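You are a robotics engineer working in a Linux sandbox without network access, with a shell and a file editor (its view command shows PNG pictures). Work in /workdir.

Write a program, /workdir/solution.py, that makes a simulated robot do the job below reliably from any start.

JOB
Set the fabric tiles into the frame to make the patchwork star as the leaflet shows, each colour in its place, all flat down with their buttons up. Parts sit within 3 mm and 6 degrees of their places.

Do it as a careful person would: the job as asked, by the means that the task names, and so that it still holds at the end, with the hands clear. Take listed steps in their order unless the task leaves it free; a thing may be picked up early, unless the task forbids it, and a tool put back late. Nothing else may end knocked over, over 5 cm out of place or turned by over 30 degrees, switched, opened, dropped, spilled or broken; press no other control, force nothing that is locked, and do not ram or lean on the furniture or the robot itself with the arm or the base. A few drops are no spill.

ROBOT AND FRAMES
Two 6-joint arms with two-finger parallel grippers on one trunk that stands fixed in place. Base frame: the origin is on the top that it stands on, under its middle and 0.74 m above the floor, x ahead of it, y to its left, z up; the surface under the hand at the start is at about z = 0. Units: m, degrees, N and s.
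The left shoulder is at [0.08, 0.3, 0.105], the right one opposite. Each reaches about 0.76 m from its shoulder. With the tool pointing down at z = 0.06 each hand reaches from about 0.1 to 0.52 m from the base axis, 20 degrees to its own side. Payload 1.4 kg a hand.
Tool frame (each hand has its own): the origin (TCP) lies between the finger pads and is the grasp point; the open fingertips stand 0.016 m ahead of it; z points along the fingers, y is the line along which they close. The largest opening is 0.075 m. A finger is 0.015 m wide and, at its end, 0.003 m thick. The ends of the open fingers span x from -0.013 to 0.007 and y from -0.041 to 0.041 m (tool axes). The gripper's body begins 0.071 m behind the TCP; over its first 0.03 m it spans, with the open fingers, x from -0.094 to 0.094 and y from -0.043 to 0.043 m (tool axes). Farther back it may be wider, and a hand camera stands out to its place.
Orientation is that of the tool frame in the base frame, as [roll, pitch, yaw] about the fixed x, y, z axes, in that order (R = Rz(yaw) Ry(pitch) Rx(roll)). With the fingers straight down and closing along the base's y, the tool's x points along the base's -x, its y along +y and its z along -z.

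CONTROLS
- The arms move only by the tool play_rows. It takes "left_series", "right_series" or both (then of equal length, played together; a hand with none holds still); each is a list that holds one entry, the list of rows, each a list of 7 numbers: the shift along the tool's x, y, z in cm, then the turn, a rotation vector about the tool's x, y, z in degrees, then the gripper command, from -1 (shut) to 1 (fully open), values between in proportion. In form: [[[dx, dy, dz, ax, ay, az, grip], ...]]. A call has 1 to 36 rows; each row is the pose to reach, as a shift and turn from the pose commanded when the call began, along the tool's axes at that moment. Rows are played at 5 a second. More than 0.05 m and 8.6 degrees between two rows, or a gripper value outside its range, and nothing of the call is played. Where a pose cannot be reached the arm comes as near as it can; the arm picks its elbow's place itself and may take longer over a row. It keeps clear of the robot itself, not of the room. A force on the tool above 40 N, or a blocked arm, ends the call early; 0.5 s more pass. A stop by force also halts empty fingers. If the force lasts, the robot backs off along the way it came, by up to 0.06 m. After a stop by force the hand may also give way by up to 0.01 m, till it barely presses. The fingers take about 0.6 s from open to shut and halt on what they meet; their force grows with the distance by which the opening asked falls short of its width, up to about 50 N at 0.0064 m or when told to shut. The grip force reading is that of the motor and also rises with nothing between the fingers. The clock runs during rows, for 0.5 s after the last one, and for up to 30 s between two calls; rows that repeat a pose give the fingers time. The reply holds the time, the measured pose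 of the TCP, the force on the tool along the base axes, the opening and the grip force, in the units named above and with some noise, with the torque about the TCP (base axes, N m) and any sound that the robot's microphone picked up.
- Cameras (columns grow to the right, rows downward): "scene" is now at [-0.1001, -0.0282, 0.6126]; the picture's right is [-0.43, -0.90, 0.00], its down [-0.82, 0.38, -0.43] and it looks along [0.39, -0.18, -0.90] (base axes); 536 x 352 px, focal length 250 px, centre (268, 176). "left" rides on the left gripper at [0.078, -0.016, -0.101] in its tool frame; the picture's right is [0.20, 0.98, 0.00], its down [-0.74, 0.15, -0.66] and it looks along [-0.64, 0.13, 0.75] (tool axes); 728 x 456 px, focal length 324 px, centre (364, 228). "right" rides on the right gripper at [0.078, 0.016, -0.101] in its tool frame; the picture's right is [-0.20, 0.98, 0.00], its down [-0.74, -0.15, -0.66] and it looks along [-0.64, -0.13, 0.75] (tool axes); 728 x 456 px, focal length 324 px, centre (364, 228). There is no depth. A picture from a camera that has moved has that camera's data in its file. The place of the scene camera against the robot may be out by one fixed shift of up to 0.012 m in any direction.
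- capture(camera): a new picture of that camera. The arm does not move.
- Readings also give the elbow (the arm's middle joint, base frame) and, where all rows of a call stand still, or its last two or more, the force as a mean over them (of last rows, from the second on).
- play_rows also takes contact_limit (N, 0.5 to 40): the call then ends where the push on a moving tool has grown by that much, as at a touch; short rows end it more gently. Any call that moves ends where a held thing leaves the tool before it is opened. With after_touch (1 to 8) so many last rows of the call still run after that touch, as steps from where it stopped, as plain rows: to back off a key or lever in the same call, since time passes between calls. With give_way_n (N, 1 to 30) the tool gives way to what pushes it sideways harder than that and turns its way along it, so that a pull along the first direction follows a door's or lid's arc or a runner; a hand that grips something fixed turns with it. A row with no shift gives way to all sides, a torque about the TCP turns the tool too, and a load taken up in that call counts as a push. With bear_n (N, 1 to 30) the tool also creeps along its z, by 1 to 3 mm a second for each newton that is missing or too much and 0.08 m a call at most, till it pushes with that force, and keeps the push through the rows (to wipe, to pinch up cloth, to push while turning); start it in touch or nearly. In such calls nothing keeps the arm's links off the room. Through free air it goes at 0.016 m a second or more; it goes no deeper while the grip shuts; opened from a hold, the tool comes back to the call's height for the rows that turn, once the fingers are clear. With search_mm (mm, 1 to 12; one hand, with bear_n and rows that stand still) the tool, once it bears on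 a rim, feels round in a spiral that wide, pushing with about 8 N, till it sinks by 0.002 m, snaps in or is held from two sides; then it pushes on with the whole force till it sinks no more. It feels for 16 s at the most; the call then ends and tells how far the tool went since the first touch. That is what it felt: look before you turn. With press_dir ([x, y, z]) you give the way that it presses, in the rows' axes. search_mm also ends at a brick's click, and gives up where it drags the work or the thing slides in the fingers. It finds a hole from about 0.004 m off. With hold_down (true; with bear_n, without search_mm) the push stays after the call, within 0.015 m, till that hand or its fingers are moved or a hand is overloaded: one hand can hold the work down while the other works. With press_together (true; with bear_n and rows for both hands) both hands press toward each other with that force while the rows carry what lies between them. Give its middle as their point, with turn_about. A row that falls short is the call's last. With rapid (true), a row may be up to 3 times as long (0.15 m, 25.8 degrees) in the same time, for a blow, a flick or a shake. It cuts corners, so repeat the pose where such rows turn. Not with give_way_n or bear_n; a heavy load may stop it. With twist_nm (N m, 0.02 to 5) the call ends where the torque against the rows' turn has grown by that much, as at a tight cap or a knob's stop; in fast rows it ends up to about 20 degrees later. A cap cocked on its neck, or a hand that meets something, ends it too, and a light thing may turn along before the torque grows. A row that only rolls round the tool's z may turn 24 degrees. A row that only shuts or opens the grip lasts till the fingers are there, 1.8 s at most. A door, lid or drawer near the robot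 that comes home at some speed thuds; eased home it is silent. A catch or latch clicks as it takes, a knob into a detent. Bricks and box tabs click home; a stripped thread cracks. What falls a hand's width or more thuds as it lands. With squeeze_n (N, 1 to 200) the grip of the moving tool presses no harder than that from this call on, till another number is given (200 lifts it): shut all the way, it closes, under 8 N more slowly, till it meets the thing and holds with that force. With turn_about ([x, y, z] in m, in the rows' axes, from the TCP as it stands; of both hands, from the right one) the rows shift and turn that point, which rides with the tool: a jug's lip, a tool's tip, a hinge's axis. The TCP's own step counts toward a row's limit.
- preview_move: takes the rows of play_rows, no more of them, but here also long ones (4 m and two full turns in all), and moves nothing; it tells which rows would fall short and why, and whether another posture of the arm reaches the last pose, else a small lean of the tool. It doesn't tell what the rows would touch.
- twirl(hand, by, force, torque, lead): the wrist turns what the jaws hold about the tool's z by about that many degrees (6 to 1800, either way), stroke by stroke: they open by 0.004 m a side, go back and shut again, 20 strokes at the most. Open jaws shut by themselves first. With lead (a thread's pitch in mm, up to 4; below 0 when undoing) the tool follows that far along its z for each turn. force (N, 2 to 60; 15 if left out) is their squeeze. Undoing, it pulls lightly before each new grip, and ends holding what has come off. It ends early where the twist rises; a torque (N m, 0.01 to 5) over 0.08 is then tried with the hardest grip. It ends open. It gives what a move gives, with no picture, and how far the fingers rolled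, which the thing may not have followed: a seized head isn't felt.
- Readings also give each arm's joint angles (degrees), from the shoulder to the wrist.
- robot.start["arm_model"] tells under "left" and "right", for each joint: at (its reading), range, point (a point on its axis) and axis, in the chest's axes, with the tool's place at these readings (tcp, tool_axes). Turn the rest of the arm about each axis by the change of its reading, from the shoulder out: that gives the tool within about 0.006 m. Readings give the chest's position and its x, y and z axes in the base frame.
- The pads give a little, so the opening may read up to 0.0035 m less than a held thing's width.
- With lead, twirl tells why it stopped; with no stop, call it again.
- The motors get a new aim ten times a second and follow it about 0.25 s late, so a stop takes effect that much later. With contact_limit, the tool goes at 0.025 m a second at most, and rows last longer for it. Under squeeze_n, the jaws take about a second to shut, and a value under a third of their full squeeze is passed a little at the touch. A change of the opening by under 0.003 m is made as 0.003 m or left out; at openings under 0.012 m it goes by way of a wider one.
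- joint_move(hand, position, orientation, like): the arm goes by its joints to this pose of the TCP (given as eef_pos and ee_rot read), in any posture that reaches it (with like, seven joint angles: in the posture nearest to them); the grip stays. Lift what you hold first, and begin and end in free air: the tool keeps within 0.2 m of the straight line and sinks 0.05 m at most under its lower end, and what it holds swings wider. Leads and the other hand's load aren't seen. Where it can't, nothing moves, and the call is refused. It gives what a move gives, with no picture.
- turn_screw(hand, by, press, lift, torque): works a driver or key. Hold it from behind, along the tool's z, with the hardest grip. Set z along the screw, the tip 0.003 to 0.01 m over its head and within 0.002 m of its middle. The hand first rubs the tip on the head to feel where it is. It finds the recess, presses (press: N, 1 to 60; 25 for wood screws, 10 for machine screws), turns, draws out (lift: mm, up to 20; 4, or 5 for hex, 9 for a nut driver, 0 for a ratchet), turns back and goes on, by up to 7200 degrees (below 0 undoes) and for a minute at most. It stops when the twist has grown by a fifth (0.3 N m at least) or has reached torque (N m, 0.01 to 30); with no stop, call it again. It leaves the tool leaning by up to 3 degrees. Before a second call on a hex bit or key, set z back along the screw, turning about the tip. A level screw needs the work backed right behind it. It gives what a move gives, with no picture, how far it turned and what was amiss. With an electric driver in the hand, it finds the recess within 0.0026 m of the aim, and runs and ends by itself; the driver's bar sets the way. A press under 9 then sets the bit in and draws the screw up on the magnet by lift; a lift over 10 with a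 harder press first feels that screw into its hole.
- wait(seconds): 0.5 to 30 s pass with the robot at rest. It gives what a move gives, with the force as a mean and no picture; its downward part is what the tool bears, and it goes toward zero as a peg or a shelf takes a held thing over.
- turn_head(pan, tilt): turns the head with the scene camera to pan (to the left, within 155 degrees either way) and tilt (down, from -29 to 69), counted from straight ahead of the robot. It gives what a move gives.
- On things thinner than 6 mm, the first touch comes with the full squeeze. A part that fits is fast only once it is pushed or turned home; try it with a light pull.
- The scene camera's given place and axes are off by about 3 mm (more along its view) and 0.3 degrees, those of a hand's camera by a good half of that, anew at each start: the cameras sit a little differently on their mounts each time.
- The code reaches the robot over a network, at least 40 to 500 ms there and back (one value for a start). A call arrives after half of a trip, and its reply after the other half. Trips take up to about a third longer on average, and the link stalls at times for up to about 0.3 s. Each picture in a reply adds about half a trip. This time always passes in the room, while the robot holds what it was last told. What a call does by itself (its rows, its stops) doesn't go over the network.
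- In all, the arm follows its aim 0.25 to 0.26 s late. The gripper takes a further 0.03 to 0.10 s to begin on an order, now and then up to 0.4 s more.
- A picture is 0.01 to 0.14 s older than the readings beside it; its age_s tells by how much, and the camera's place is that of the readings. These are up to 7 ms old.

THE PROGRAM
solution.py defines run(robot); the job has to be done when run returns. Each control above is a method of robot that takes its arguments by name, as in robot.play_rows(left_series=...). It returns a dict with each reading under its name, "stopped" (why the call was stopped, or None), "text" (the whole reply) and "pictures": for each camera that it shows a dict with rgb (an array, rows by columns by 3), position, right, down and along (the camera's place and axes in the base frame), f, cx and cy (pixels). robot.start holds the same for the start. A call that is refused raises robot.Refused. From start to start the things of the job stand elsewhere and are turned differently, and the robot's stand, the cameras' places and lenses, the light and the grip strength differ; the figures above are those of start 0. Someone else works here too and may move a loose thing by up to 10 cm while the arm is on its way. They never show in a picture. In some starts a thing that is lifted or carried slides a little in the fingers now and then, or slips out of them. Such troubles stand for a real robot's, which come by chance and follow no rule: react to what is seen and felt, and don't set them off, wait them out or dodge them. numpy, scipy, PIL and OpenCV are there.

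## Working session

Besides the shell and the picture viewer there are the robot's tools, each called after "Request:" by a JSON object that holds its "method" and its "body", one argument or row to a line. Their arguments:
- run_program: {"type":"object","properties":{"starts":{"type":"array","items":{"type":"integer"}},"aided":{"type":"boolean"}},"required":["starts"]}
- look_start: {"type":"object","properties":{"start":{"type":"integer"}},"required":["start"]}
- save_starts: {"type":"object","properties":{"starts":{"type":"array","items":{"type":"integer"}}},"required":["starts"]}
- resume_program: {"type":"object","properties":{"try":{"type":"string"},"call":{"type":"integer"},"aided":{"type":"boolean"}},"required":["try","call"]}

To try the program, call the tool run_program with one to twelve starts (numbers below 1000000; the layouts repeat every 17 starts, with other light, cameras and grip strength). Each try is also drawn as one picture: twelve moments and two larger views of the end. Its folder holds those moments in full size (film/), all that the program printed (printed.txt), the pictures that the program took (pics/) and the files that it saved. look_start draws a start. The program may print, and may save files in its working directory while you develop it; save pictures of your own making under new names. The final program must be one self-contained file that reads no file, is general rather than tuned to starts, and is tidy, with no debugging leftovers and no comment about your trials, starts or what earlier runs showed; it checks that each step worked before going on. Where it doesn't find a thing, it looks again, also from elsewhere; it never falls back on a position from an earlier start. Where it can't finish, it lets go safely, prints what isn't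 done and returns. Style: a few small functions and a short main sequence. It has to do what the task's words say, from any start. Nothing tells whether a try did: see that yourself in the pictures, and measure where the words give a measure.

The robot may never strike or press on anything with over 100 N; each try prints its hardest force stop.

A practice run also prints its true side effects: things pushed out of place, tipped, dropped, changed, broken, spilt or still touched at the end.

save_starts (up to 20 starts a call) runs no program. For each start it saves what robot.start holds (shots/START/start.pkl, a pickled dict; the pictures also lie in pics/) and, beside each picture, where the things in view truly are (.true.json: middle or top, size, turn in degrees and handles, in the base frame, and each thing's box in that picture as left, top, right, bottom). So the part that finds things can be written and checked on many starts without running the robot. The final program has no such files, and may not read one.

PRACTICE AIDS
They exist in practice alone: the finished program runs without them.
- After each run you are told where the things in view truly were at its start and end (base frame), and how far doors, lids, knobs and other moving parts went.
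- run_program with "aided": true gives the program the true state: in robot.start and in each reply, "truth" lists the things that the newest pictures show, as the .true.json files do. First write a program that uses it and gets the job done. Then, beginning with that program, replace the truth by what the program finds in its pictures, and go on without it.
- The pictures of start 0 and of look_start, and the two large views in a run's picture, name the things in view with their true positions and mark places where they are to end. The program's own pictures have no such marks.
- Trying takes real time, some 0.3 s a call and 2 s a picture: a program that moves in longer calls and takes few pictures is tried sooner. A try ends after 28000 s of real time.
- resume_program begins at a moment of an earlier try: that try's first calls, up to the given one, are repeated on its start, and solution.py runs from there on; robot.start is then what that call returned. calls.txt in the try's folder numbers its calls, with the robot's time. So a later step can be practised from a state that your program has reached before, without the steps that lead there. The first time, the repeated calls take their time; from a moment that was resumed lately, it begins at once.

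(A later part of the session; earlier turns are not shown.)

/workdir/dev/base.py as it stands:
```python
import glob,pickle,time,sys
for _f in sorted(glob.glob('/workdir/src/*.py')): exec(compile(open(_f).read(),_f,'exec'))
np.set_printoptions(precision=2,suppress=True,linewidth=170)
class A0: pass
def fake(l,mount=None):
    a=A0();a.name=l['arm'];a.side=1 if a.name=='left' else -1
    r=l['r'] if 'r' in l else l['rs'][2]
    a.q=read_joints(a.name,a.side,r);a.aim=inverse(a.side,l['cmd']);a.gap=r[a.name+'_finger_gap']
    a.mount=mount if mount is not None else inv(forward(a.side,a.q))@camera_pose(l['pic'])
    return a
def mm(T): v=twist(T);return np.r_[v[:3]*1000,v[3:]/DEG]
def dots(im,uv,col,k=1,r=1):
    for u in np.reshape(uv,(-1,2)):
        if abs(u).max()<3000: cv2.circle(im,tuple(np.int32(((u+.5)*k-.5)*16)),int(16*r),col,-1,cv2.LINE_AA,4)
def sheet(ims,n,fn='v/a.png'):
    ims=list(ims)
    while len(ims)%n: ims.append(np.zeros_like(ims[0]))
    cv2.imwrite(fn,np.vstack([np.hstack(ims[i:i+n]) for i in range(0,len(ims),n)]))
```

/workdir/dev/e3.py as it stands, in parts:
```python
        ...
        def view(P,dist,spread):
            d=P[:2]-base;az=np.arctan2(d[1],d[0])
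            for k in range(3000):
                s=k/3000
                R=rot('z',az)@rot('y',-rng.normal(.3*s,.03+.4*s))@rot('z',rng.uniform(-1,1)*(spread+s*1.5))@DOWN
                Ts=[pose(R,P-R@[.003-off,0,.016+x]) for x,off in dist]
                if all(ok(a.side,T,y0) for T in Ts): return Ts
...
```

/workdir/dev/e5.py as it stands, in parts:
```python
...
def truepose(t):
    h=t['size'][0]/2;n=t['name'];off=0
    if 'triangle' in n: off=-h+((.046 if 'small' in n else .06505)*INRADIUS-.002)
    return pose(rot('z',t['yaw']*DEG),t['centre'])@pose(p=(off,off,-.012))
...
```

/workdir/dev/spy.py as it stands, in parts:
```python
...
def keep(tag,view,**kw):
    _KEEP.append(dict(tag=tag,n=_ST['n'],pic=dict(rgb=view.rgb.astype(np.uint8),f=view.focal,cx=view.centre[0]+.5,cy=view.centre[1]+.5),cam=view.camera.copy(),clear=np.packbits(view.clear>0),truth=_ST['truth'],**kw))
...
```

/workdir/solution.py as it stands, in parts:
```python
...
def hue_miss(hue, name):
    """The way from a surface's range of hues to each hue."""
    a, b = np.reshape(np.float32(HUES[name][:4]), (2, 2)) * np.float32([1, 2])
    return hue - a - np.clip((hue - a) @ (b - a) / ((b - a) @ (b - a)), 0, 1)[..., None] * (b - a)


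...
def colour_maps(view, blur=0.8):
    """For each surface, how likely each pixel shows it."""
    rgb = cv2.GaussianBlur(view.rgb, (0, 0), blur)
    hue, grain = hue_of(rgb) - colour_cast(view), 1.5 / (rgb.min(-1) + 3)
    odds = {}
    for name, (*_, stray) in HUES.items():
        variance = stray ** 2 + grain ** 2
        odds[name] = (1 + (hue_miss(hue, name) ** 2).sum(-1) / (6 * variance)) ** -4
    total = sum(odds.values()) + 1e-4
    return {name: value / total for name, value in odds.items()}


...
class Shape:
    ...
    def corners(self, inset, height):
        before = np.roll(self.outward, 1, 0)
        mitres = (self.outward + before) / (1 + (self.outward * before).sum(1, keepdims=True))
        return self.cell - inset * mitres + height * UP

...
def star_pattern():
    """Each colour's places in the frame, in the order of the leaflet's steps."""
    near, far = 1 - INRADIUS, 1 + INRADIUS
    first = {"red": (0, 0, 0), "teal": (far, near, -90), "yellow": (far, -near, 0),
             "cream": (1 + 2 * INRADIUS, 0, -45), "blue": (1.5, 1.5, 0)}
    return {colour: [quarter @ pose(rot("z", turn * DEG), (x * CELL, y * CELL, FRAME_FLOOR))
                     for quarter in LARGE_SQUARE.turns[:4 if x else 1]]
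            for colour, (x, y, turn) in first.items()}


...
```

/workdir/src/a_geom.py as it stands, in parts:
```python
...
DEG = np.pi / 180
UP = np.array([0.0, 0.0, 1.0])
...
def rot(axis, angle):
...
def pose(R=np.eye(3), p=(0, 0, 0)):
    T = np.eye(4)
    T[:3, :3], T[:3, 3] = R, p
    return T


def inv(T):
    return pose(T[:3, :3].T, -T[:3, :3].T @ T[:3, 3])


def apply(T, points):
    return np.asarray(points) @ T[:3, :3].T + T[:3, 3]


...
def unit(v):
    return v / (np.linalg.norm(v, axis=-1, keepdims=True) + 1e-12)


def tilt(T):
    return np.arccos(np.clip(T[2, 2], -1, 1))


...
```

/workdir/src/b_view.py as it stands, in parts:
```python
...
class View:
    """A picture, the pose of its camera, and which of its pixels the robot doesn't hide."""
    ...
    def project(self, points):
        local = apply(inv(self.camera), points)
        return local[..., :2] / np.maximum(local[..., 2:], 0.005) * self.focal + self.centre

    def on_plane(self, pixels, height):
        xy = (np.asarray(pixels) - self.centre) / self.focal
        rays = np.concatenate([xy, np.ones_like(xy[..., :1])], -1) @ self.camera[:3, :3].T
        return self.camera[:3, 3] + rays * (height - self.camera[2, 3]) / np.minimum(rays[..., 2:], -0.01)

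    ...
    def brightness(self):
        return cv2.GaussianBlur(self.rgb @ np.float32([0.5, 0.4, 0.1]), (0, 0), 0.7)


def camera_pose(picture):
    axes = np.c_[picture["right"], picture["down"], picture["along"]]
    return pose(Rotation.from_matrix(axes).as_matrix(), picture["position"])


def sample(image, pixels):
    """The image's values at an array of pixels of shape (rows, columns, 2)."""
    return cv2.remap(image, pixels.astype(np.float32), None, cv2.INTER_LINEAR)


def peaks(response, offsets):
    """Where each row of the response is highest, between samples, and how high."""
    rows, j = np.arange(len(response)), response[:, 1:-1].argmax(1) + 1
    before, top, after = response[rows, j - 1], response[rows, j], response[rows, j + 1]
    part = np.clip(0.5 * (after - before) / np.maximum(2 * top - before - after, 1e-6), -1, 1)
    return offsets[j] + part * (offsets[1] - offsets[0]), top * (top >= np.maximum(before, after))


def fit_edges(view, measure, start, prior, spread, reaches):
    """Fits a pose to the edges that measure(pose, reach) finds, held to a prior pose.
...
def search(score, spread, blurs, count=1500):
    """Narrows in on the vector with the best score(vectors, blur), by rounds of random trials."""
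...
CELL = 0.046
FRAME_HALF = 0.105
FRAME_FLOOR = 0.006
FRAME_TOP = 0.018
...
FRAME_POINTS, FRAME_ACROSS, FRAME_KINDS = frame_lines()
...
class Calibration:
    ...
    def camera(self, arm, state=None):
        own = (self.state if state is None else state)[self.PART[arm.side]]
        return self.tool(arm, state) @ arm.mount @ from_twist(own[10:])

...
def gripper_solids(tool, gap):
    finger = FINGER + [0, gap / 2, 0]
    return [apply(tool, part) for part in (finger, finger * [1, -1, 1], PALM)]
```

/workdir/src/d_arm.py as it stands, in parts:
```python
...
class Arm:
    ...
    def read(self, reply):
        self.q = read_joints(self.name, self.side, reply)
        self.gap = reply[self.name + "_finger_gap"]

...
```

View /workdir/v/a.png

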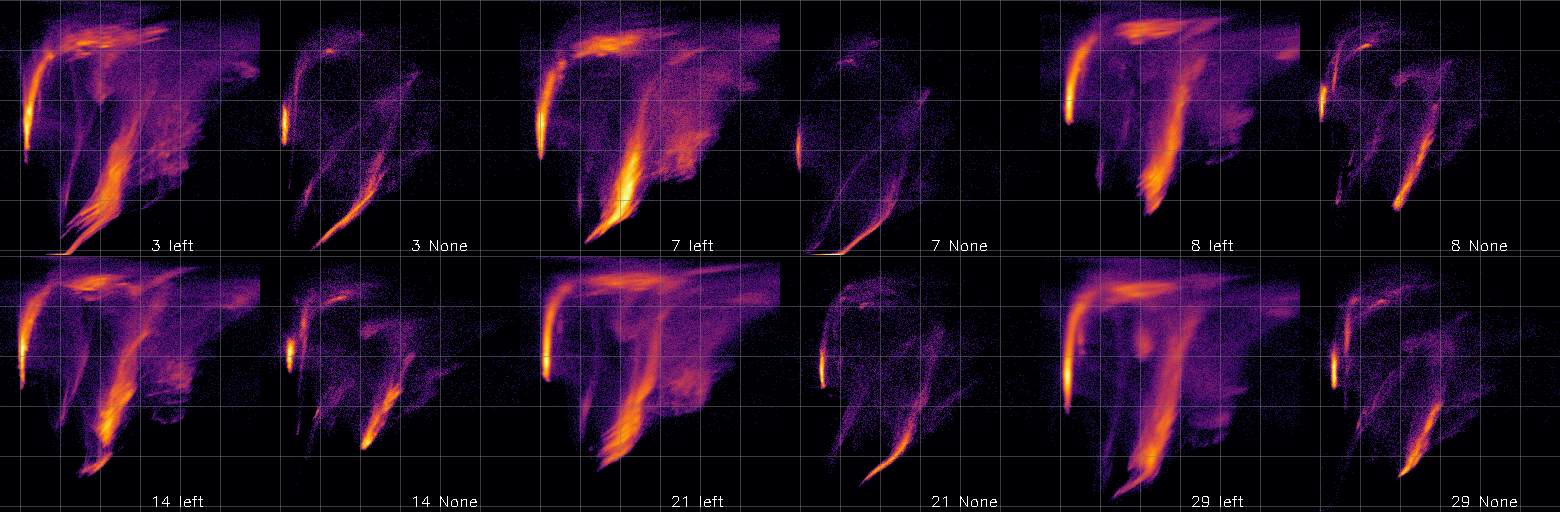

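```bash
cd /workdir && cp src/c_tile.py dev/old_c_tile.txt && sed -i 's/^FRAME_FLOOR = 0.006/FRAME_FLOOR = 0.010/' src/b_view.py && cat > src/c_tile.py <<'E'
# ---------------------------------------------------------------- colours
# A hue is (log red/blue, log green^2/(red*blue)), evened out for brightness: shadows hardly change it.
# Each surface has the two ends of its range of hues, and how far it strays from that range.

HUES = {"red": (0.48, -0.22, 1.1, -0.8, 0.08), "teal": (-0.4, 0.5, -0.9, 1.0, 0.13),
        "yellow": (1.15, 0.62, 1.8, 1.1, 0.10), "cream": (0.26, 0.075, 0.32, 0.09, 0.04),
        "blue": (-0.18, -0.07, -0.62, -0.16, 0.065), "wood": (0.52, 0.14, 0.82, 0.14, 0.05),
        "board": (0.045, 0.004, 0.1, 0.014, 0.04), "floor": (0.33, -0.025, 0.44, -0.025, 0.035)}


def hue_of(rgb):
    red, green, blue = np.moveaxis(np.log(rgb + 3), -1, 0)
    red = np.where(rgb[..., 0] > 248, np.maximum(red, 1.6 * green - 0.6 * blue), red)
    return np.stack([red - blue, 2 * green - red - blue], -1) * (0.65 + np.maximum(rgb[..., 1:2], 80) / 430)


def hue_miss(hue, name):
    """The way from a surface's range of hues to each hue."""
    a, b = np.reshape(np.float32(HUES[name][:4]), (2, 2))
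    return hue - a - np.clip((hue - a) @ (b - a) / ((b - a) @ (b - a)), 0, 1)[..., None] * (b - a)


def colour_cast(view):
    """How far the hues of the boards, the table and the frame's floor lie from their usual ones."""
    pixels = np.mgrid[0:view.rgb.shape[1]:5, 0:view.rgb.shape[0]:5].T
    spots, rgb = view.on_plane(pixels, 0), view.rgb[::5, ::5]
    useful = (view.clear[::5, ::5] > 0) & (abs(spots[..., 0] - 0.26) < 0.26) & (rgb.min(-1) > 35) & (rgb.max(-1) < 245)
    misses = (hue_of(rgb[useful])[:, None] - [[0.07, 0.01], [0.58, 0.14], [0.37, -0.02]]).reshape(-1, 2)
    cast = np.zeros(2)
    for width in (0.1, 0.1, 0.07, 0.07, 0.05, 0.05):
        weights = np.exp(-0.5 * ((misses - cast) ** 2).sum(1) / width ** 2)
        cast = weights @ misses / (weights.sum() + 10)
    return cast.astype(np.float32)


def colour_maps(view):
    """For each surface, how likely each pixel shows it."""
    rgb = cv2.GaussianBlur(view.rgb, (0, 0), 0.8)
    hue, grain = hue_of(rgb) - colour_cast(view), 1.5 / (rgb.min(-1) + 3)
    odds = {name: (1 + (hue_miss(hue, name) ** 2).sum(-1) / (6 * (stray ** 2 + grain ** 2))) ** -4
            for name, (*_, stray) in HUES.items()}
    total = sum(odds.values()) + 1e-4
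    return {name: value / total for name, value in odds.items()}


# ---------------------------------------------------------------- tiles
# A tile's origin lies on its underside, under the button.

THICKNESS = 0.012
HEIGHT = 0.024
INRADIUS = 1 - 0.5 ** 0.5


class Prism:
    """A convex prism whose sides face the given ways (degrees), all at one distance from its axis."""

    def __init__(self, ways, distance, heights, roundings):
        sides = np.array([rot("z", way * DEG)[:, 0] for way in ways])
        before = np.roll(sides, 1, 0)
        ring = distance * (sides + before) / (1 + (sides * before).sum(1, keepdims=True))
        low, high = ring + heights[0] * UP, ring + heights[1] * UP
        self.corners = np.vstack([low, high])
        self.planes = np.c_[np.vstack([sides, UP, -UP]), [distance] * len(sides) + [heights[1], -heights[0]]]
        faces, edges = [high, low[::-1]], []
        for k, side in enumerate(before):
            faces.append(np.array([low[k - 1], low[k], high[k], high[k - 1]]))
            edges += [(low[k - 1], low[k], side, -UP, roundings[0]), (high[k - 1], high[k], UP, side, roundings[1]),
                      (low[k] + 0.002 * UP, high[k] - 0.003 * UP, side, sides[k], 0)]
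        self.edges = np.array([np.r_[point, one, other, rounding] for a, b, one, other, rounding in edges
                               for point in midpoints(a, b, 0.004)])
        self.patches = np.vstack([patches(face, 0.004 + distance / 8) for face in faces])

    def hides(self, points, eye):
        """Which points it hides from the eye, or nearly so."""
        ahead = points[:, None] + unit(eye - points)[:, None] * np.arange(0.003, 0.05, 0.0015)[:, None]
        return (ahead @ self.planes[:, :3].T < self.planes[:, 3] + 0.0012).all(2).any(1)


def midpoints(a, b, spacing):
    count = max(round(np.linalg.norm(b - a) / spacing), 1)
    return a + (b - a) * (np.arange(count)[:, None] + 0.5) / count


def patches(face, spacing):
    """Small patches that cover a face: their middles, and their normals times their areas."""
    middle, rows = face.mean(0), []
    for a, b in zip(face - middle, np.roll(face, -1, 0) - middle):
        strips = len(midpoints(0, (a + b) / 2, spacing))
        for part in (np.arange(strips) + 0.5) / strips:
            points = middle + midpoints(part * a, part * b, spacing)
            rows += [np.r_[point, np.cross(a, b) * part / strips / len(points)] for point in points]
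    return rows


BUTTON = Prism(np.arange(0, 360, 18), 0.007, (0.014, HEIGHT), (0.001, 0.0012))


class Shape(Prism):
    """The padded body of a tile, 2 mm smaller all round than its cell."""

    def __init__(self, ways, cells):
        super().__init__(ways, cells * CELL - 0.002, (0, THICKNESS), (0.001, 0.003))
        self.turns = [pose(rot("z", way * DEG)) for way in (ways if len(ways) == 4 else [0])]
        self.hull = np.vstack([self.corners, BUTTON.corners[20::4]])
        self.radius = np.linalg.norm(self.corners[:, :2], axis=1).max()
        self.middle = self.corners.mean(0)


SQUARE, TRIANGLE = (0, 90, 180, 270), (45, 180, 270)
SHAPES = {"red": Shape(SQUARE, 1), "teal": Shape(TRIANGLE, INRADIUS), "yellow": Shape(TRIANGLE, INRADIUS),
          "cream": Shape(TRIANGLE, INRADIUS * 2 ** 0.5), "blue": Shape(SQUARE, 0.5)}


def star_pattern():
    """Each colour's places in the frame, in the order of the leaflet's steps."""
    near, far = 1 - INRADIUS, 1 + INRADIUS
    first = {"red": (0, 0, 0), "teal": (far, near, -90), "yellow": (far, -near, 0),
             "cream": (1 + 2 * INRADIUS, 0, -45), "blue": (1.5, 1.5, 0)}
    return {colour: [quarter @ pose(rot("z", turn * DEG), (x * CELL, y * CELL, FRAME_FLOOR))
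                     for quarter in SHAPES["red"].turns[:4 if x else 1]]
            for colour, (x, y, turn) in first.items()}


PLACES = star_pattern()


# ---------------------------------------------------------------- seeing a tile

def coverage(view, image, prism, poses):
    """For many poses, the sum of the image over the pixels that a prism covers."""
    poses = (inv(view.camera) @ poses).astype(np.float32)
    turns, middles, areas = poses[:, :3, :3].transpose(0, 2, 1), *np.split(prism.patches.astype(np.float32), 2, 1)
    points = middles @ turns + poses[:, None, :3, 3]
    facing = -(turns @ poses[:, :3, 3:])[..., 0] @ areas.T - (middles * areas).sum(1)
    scale = view.focal / np.maximum(points[..., 2], 0.02)
    values = sample(image, points[..., :2] * scale[..., None] + view.centre.astype(np.float32))
    return (np.maximum(facing, 0) * scale * scale * scale * values).sum(1) / view.focal


def visible_edges(view, T, prism, other):
    """Points on a prism's edges, their outward normals in the picture, whether each is a crease
    rather than part of the outline, and how far upward the face inside of it looks."""
    corner, one, two, rounding = np.split(prism.edges, [3, 6, 9], 1)
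    eye, up = apply(inv(T), view.camera[:3, 3]), T[2, :3]
    sight = unit(eye - corner)
    facing = np.array([(one * sight).sum(1), (two * sight).sum(1)])
    crease = (facing.min(0) > 0.25) & (abs((one - two) @ up) > 0.5) & (rounding[:, 0] > 0)
    outline = (facing.min(0) < 0) & (facing.max(0) >= 0)
    first = np.where(crease, one @ up > two @ up, facing[0] > facing[1])[:, None]
    inner, outer = np.where(first, one, two), np.where(first, two, one)
    along = unit(np.cross(inner, outer))
    points = corner + rounding * (np.where(crease[:, None], unit(one + two), unit(np.cross(along, sight))) - one - two)
    pixels = view.project(apply(T, points))
    step = unit(view.project(apply(T, points + 1e-3 * along)) - pixels)
    seen = (crease | outline) & ~other.hides(points, eye) & (sample(view.clear, pixels[None])[0] > 0.99)
    return points[seen], np.c_[-step[:, 1], step[:, 0]][seen], crease[seen], (inner @ up)[seen]


def colour_step(strips, by_shade):
    """For strips of colours that run outward, how far each sample is like the inside."""
    inside, outside = strips[:, 1:5].mean(1), strips[:, -5:-1].mean(1)
    step, shade = inside - outside, unit(inside + outside)
    step = np.where(by_shade[:, None], shade, step - 0.85 * shade * (step * shade).sum(1, keepdims=True))
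    return (strips * unit(step)[:, None]).sum(2)


def tile_edges(view, colour, T, reach):
    parts = visible_edges(view, T, SHAPES[colour], BUTTON), visible_edges(view, T, BUTTON, SHAPES[colour])
    points, normals, crease, upward = map(np.concatenate, zip(*parts))
    if not len(points):
        return points, normals, normals, crease
    pixels, on_button = view.project(apply(T, points)), np.arange(len(points)) >= len(parts[0][0])
    offsets = np.arange(-reach - 1.5, reach + 1.6, 0.5)
    at = pixels[:, None] + normals[:, None] * offsets[:, None]
    aside = normals[:, None, ::-1] * [1, -1] * np.where(on_button, 0.8, 1.6)[:, None, None]

    def strips(image):
        return np.mean([sample(image, at + k * aside) for k in range(-2, 3)], 0)

    inside = np.where(on_button[:, None], strips(view.colours["wood"]), strips(view.colours[colour]))
    if reach > 3:
        shift, strength = peaks(inside[:, :-6] - inside[:, 6:], offsets[3:-3])
        weights = (strength > 0.25) * np.where(upward > 0.4, 1, 0.15) * ~crease
    else:
        likeness = colour_step(strips(view.rgb), crease)
        shift, strength = peaks(likeness[:, :-4] - likeness[:, 4:], offsets[2:-2])
        weights = (strength > 3) * np.where(upward > 0.4, inside[:, :4].mean(1) > 0.3, 0.4) * np.where(crease, 0.3, 1)
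    global _E; _E = crease, upward, on_button, shift, strength
    return points, normals, pixels + normals * shift[:, None], weights


E
python3 - <<'E'
s=open('/workdir/src/b_view.py').read()
s=s.replace('''(0, 0), 0.7)

''','''(0, 0), 0.7)

    @cached_property
    def colours(self):
        return colour_maps(self)

''',1)
open('/workdir/src/b_view.py','w').write(s)
E
cat >> dev/base.py <<'E'
def truepose(t):
    h=t['size'][0]/2;n=t['name'];off=0
    if 'triangle' in n: off=-h+((.046 if 'small' in n else .06505)*INRADIUS-.002)
    return pose(rot('z',t['yaw']*DEG),t['centre'])@pose(p=(off,off,-.012))
def kview(k):
    if 'clear' not in k: return View(k['pic'],k['cam'],gripper_solids(k['tool'],k['gap']) if k['arm'] else ())
    v=View(k['pic'],k['cam']);v.clear=np.unpackbits(k['clear']).reshape(v.clear.shape).astype(np.float32);return v
def overlay(v,col,T,half=70,size=390,F=None,txt='',gamma=.75):
    c=v.project(apply(T,SHAPES[col].middle));z=size/(2*half)
    M=np.array([[z,0,(half-c[0])*z],[0,z,(half-c[1])*z]])
    im=cv2.warpAffine((255*(v.rgb[...,::-1]/255)**gamma).astype(np.uint8),M,(size,size),flags=cv2.INTER_CUBIC)
    d=lambda P,col:dots(im,v.project(P)*z+M[:,2],col,1,.9)
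    for a,b in ((SHAPES[col],BUTTON),(BUTTON,SHAPES[col])):
        P,n,cr,up=visible_edges(v,T,a,b);d(apply(T,P[~cr]),(255,255,255));d(apply(T,P[cr]),(255,0,255))
    if F is not None: d(apply(F,FRAME_POINTS),(0,255,0))
    cv2.putText(im,txt,(3,14),0,.45,(0,255,255),1);return im
E
cat > /tmp/b.py <<'E'
exec(open('/workdir/dev/base.py').read())
S=pickle.load(open('dev/S.pkl','rb'));R=[];ims=[];t0=time.time()
print({(d['target']['name'],tuple(d['target']['size'])) for d in S})
for i,d in enumerate(S):
    if d['target']['tilt']: continue
    v=kview(d);col=d['col'];T0=truepose(d['target']);sh=SHAPES[col]
    body=cv2.GaussianBlur((2*v.colours[col]-1)*v.clear,(0,0),3);but=cv2.GaussianBlur((2*v.colours['wood']-1)*v.clear,(0,0),3)-body
    def poses(x):
        P=np.tile(T0,(len(x),1,1));P[:,:3,:3]=Rotation.from_euler('z',x[:,2:]).as_matrix()@T0[:3,:3];P[:,:2,3]+=x[:,:2];return P
    x=search(lambda x,b:coverage(v,body,sh,poses(x))+.5*coverage(v,but,BUTTON,poses(x)),np.diag([.006,.006,.05])**2,[1]*4,300)
    T1=poses(x[None])[0]
    T,info,share=fit_edges(v,lambda T,r:tile_edges(v,col,T,r),T1,T1,np.diag([.01,.01,.0015,.01,.01,.2])**2,(6,4,3,3))
    P,n,f,w=tile_edges(v,col,T,3);cr,up,ob,shift,st=_E
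    R.append(dict(i=i,s=d['s'],col=col,e=mm(inv(T0)@T),c=mm(inv(T1)@T),share=share,kind=(ob*3+np.where(cr,2,up<.4))[w>0],shift=(shift/v.scale(apply(T,P))*1000)[w>0],T=T,z=P[w>0,2]))
    ims.append(overlay(v,col,T,140 if col=='red' else 70,txt='%d %.2f'%(i,share)))
print(time.time()-t0,len(R))
for col in SHAPES:
    X=[r for r in R if r['col']==col];k=np.concatenate([r['kind'] for r in X]);s=np.concatenate([r['shift'] for r in X])
    print(col,len(X),'z %.1f %.1f'%(np.mean([r['e'][2] for r in X]),np.std([r['e'][2] for r in X])),'share',np.percentile([r['share'] for r in X],[0,10,50]),'|',' '.join('%s %.2f/%.2f'%(n,np.median(s[k==j]),s[k==j].std()) for j,n in enumerate(['top','low','cr','btop','bside','bcr'])))
pickle.dump(R,open('/tmp/R.pkl','wb'))
sheet(ims[3::13][:12],4)
E
python3 /tmp/b.py
```

```text
{('large square tile', (0.088, 0.088, 0.024)), ('small square tile', (0.042, 0.042, 0.024)), ('small triangle tile', (0.036, 0.036, 0.024)), ('large triangle tile', (0.055, 0.055, 0.024))}Traceback (most recent call last):
  File "/tmp/b.py", line 14, in <module>
    R.append(dict(i=i,s=d['s'],col=col,e=mm(inv(T0)@T),c=mm(inv(T1)@T),share=share,kind=(ob*3+np.where(cr,2,up<.4))[w>0],shift=(shift/v.scale(apply(T,P))*1000)[w>0],T=T,z=P[w>0,2]))
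                                                                                                                                ~~~~~^~~~~~~~~~~~~~~~~~~~
ValueError: operands could not be broadcast together with shapes (61,) (0,) 
```

View /workdir/v/a.png

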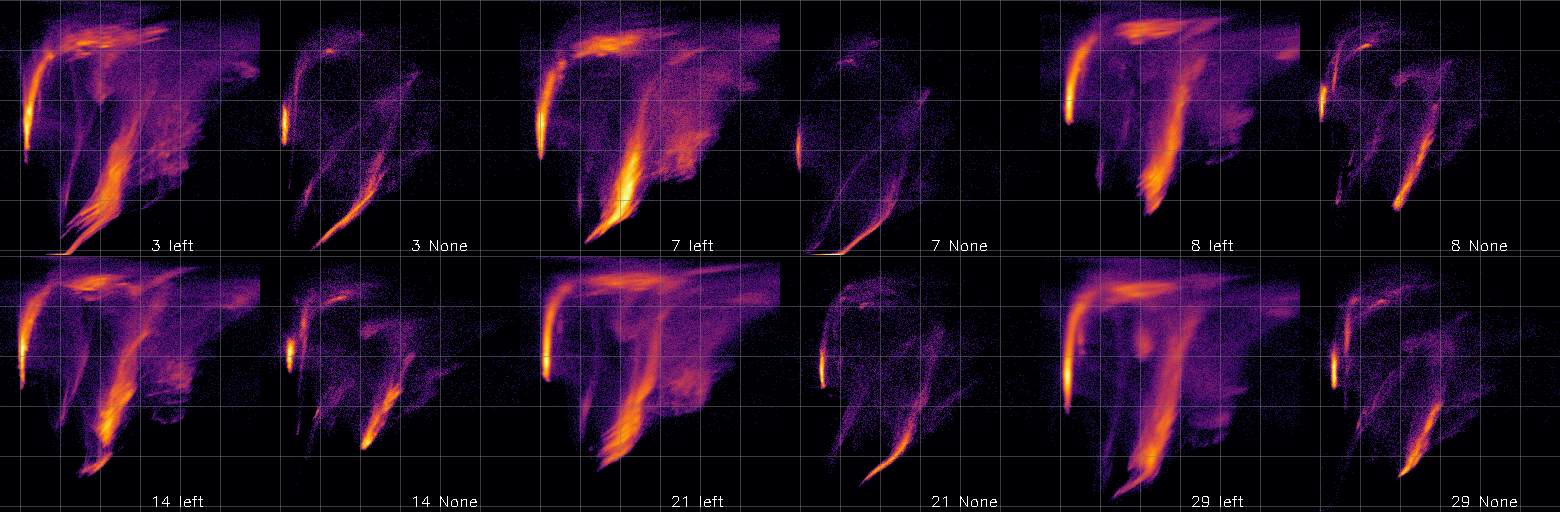

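```bash
cd /workdir && python3 - <<'E'
s=open('/workdir/src/c_tile.py').read()
s=s.replace('''        self.middle = self.corners.mean(0)
''','''        self.middle = self.corners.mean(0)
        self.edges = self.edges[np.linalg.norm(self.edges[:, :2], axis=1) < self.radius - 0.004]
''')
open('/workdir/src/c_tile.py','w').write(s)
E
echo "import os
if os.path.exists('/workdir/v/a.png'): os.remove('/workdir/v/a.png')" >> dev/base.py
sed -i 's/^    R.append(dict(i=i/    if len(P)<8: print("lost",i);continue\n    R.append(dict(i=i/' /tmp/b.py; python3 /tmp/b.py
```

```text
{('large square tile', (0.088, 0.088, 0.024)), ('large triangle tile', (0.055, 0.055, 0.024)), ('small square tile', (0.042, 0.042, 0.024)), ('small triangle tile', (0.036, 0.036, 0.024))}
lost 63
22.14167022705078 159
red 12 z -1.1 1.3 share [0.49 0.55 0.75] | top 0.01/0.34 low -0.14/0.32 cr 1.01/0.53 btop -0.13/0.57 bside 0.06/0.74 bcr 0.75/0.57
teal 41 z -1.0 0.6 share [0.49 0.64 0.71] | top -0.09/0.31 low -0.55/0.48 cr 0.75/0.74 btop -0.00/0.34 bside -0.08/0.22 bcr 0.64/0.57
yellow 40 z -0.8 0.5 share [0.21 0.55 0.68] | top -0.05/0.24 low -0.73/0.51 cr 0.73/0.48 btop -0.04/0.51 bside -0.19/0.43 bcr 0.51/0.50
cream 38 z -0.7 1.0 share [0.17 0.46 0.68] | top 0.07/0.17 low -0.46/0.57 cr 0.78/0.37 btop -0.29/0.44 bside -0.09/0.40 bcr 0.81/0.39
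blue 28 z -1.3 0.8 share [0.59 0.62 0.72] | top -0.03/0.64 low -0.31/0.56 cr -0.80/1.07 btop -0.04/0.27 bside -0.10/0.26 bcr 0.69/0.36
```

View /workdir/v/a.png

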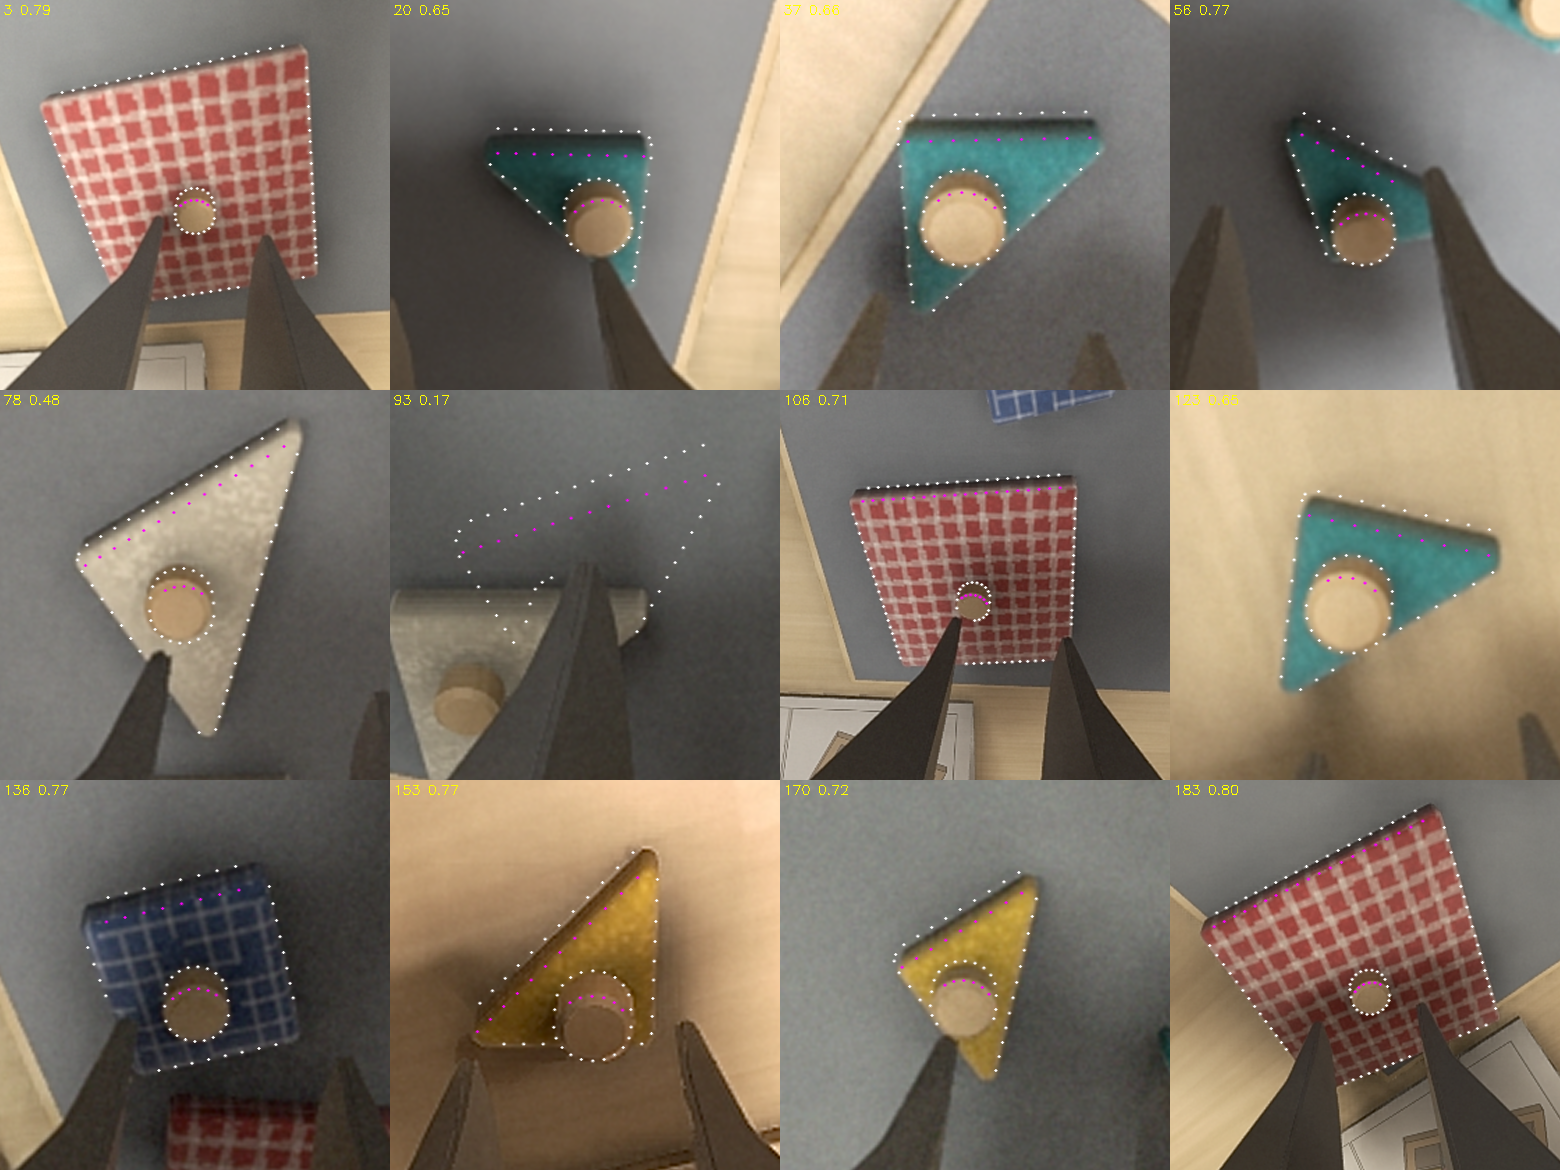

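```bash
cd /workdir
cat > dev/tune.py <<'E'
exec(open('/workdir/dev/base.py').read())
def slim(v,col,T):
    c=v.project(apply(T,SHAPES[col].middle)).astype(int);h=190 if col=='red' else 120;x,y=max(c[0]-h,0),max(c[1]-h,0);sl=np.s_[y:c[1]+h,x:c[0]+h]
    m={k:v.colours[k][sl].astype(np.float16) for k in (col,'wood')}
    return dict(pic=dict(rgb=v.rgb[sl].astype(np.uint8),f=v.focal,cx=v.centre[0]+.5-x,cy=v.centre[1]+.5-y),cam=v.camera,clear=v.clear[sl]>0,m=m,col=col,T=T)
def fat(d):
    v=View(d['pic'],d['cam']);v.clear=d['clear'].astype(np.float32);v.colours={k:x.astype(np.float32) for k,x in d['m'].items()};return v
def coarse(v,col,T0):
    sh=SHAPES[col];body=cv2.GaussianBlur((2*v.colours[col]-1)*v.clear,(0,0),3);but=cv2.GaussianBlur((2*v.colours['wood']-1)*v.clear,(0,0),3)-body
    def poses(x):
        P=np.tile(T0,(len(x),1,1));P[:,:3,:3]=Rotation.from_euler('z',x[:,2:]).as_matrix()@T0[:3,:3];P[:,:2,3]+=x[:,:2];return P
    return poses(search(lambda x,b:coverage(v,body,sh,poses(x))+.5*coverage(v,but,BUTTON,poses(x)),np.diag([.006,.006,.05])**2,[1]*5,300)[None])[0]
if not os.path.exists('/tmp/tune.pkl'):
    S=pickle.load(open('dev/S.pkl','rb'));R=pickle.load(open('/tmp/R.pkl','rb'));A=[]
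    for r in R:
        if r['share']>.4:
            T=r['T'].copy();d=slim(kview(S[r['i']]),r['col'],T);d['z']=truepose(S[r['i']]['target'])[2,3];d['s']=(r['s'],S[r['i']]['arm']);A.append(d)
    del S;B=[]
    for k in pickle.load(open('runs/009_start4/keep.pkl','rb')):
        if k['tag']=='shut':
            B.append([]);v=kview(k);T=k['T'].copy();T[:3,3]=apply(k['tool'],[0,0,.029]);T[:3,:3]=rot('z',np.arctan2(T[1,0],T[0,0]));H=inv(k['tool'])@coarse(v,k['col'],T)
        if k['tag'] in ('shut','lift','over','entry'): B[-1].append(slim(kview(k),k['col'],k['tool']@H))
    pickle.dump((A,B),open('/tmp/tune.pkl','wb'))
A,B=pickle.load(open('/tmp/tune.pkl','rb'))
def fit(v,col,T0,sp): return fit_edges(v,lambda T,r:tile_edges(v,col,T,r),T0,T0,np.diag(sp)**2,(6,4,3,3))
def evaluate(show=False):
  for col in SHAPES:
    K=[];Sh=[];Z=[];SH=[];TI=[]
    for d in A:
        if d['col']!=col: continue
        v=fat(d);T,_,share=fit(v,col,d['T'],[.01,.01,.01,.01,.01,.2]);P,n,f,w=tile_edges(v,col,T,3);cr,up,ob,shift,st=_E
        K+=list((ob*3+np.where(cr,2,up<.4))[w>0]);Sh+=list((shift/v.scale(apply(T,P))*1000)[w>0]);Z.append((T[2,3]-d['z'])*1000);SH.append(share)
        TI.append(tilt(fit(v,col,d['T'],[.01,.01,.002,.2,.2,.2])[0])/DEG)
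    k,s=np.array(K),np.array(Sh);E=[]
    for b in B:
        if b[0]['col']!=col: continue
        e=np.array([mm(inv(d['T'])@fit(fat(d),col,d['T'],[.003,.003,.0003,.02,.02,.1])[0]) for d in b]);E+=list(e-e.mean(0))
    print(col.ljust(6),'z %.1f %.1f'%(np.median(Z),np.std(Z)),'tilt',np.percentile(TI,[50,90]).round(1),'sh',np.percentile(SH,[10,50]),'|',' '.join('%s %.2f/%.2f'%(n,np.median(s[k==j]),s[k==j].std()) for j,n in enumerate(['top','low','cr','bt','bs','bc']) if (k==j).any()),'| hand',np.std(E,0)[[0,1,5]])
if __name__=='__main__': evaluate()
E
python3 - <<'E'
s=open('/workdir/src/c_tile.py').read()
s=s.replace('''    points = corner + rounding * (np.where(crease[:, None], unit(one + two), unit(np.cross(along, sight))) - one - two)
''','''    bulge = unit(np.where(crease[:, None], 0.25 * inner + outer, np.cross(along, sight)))
    points = corner + rounding * (bulge - one - two)
''').replace('(0, THICKNESS), (0.001, 0.003)','(0, THICKNESS), (0.002, 0.003)').replace("(0.014, HEIGHT), (0.001, 0.0012)","(0.014, HEIGHT), (0.001, 0.0015)")
open('/workdir/src/c_tile.py','w').write(s)
E
time python3 dev/tune.py
```

```text
red    z -1.5 3.8 tilt [1.2 1.9] sh [0.79 0.85] | top 0.02/0.31 low 0.08/0.41 cr -0.27/0.37 bt -0.01/0.46 bs 0.03/0.63 bc 0.08/0.26 | hand [0.7  0.24 0.18]
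teal   z -3.3 2.6 tilt [2.2 3.7] sh [0.72 0.84] | top -0.06/0.28 low -0.10/0.49 cr 0.19/0.84 bt 0.11/0.31 bs 0.05/0.19 bc 0.16/0.26 | hand [1.34 0.5  1.47]
yellow z -4.3 3.2 tilt [2.  3.7] sh [0.7  0.88] | top 0.00/0.22 low -0.05/0.39 cr -0.03/0.56 bt 0.06/0.51 bs 0.02/0.55 bc 0.16/0.52 | hand [0.2  0.13 0.5 ]
cream  z -2.1 3.7 tilt [2.4 3.4] sh [0.79 0.88] | top 0.07/0.14 low -0.04/0.52 cr -0.18/0.36 bt -0.17/0.36 bs 0.04/0.32 bc 0.26/0.29 | hand [0.52 0.25 0.1 ]
blue   z -2.3 2.4 tilt [2.2 5.5] sh [0.73 0.82] | top -0.01/0.66 low 0.04/0.61 cr 0.03/0.64 bt 0.09/0.25 bs -0.04/0.27 bc 0.14/0.18 | hand [0.23 0.15 0.95]
real	0m27.762s
user	0m27.265s
sys	0m0.684s
```

```bash
cd /workdir && cat > /tmp/c.py <<'E'
__name__='x';exec(open('/workdir/dev/tune.py').read())
ims=[]
for j,b in enumerate(B):
    R=[fit(fat(d),d['col'],d['T'],[.003,.003,.0003,.02,.02,.1]) for d in b]
    e=np.array([mm(inv(d['T'])@r[0]) for d,r in zip(b,R)]);print(j,b[0]['col'],e.std(0),[round(r[2],2) for r in R])
    if str(j) in sys.argv[1:]: ims+=[overlay(fat(d),d['col'],r[0],150 if d['col']=='red' else 80,gamma=.6) for d,r in zip(b,R)]
if ims: sheet(ims,4)
E
python3 /tmp/c.py 0 9 7
```

```text
0 red [0.7  0.24 0.1  0.45 0.37 0.18] [0.6, 0.69, 0.7, 0.56]
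1 teal [0.29 0.28 0.07 0.41 0.18 0.88] [0.59, 0.58, 0.77, 0.64]
2 yellow [0.2  0.13 0.01 0.22 0.06 0.5 ] [0.5, 0.49, 0.69, 0.61]
3 blue [0.24 0.1  0.06 0.27 0.11 1.5 ] [0.53, 0.68, 0.66, 0.59]
4 cream [0.12 0.34 0.06 0.5  0.22 0.15] [0.74, 0.9, 0.93, 0.89]
5 teal [0.34 0.58 0.02 0.18 0.14 1.15] [0.55, 0.41, 0.38, 0.49]
6 cream [0.05 0.27 0.06 0.2  0.1  0.08] [0.9, 0.73, 0.87, 0.84]
7 blue [0.32 0.16 0.07 0.19 0.04 0.62] [0.72, 0.6, 0.68, 0.62]
8 cream [0.9  0.02 0.03 0.03 0.11 0.07] [0.7, 0.77, 0.71, 0.67]
9 teal [2.27 0.58 0.04 0.29 0.16 2.11] [0.53, 0.45, 0.32, 0.49]
10 blue [0.03 0.18 0.05 0.22 0.15 0.31] [0.79, 0.77, 0.78, 0.79]
```

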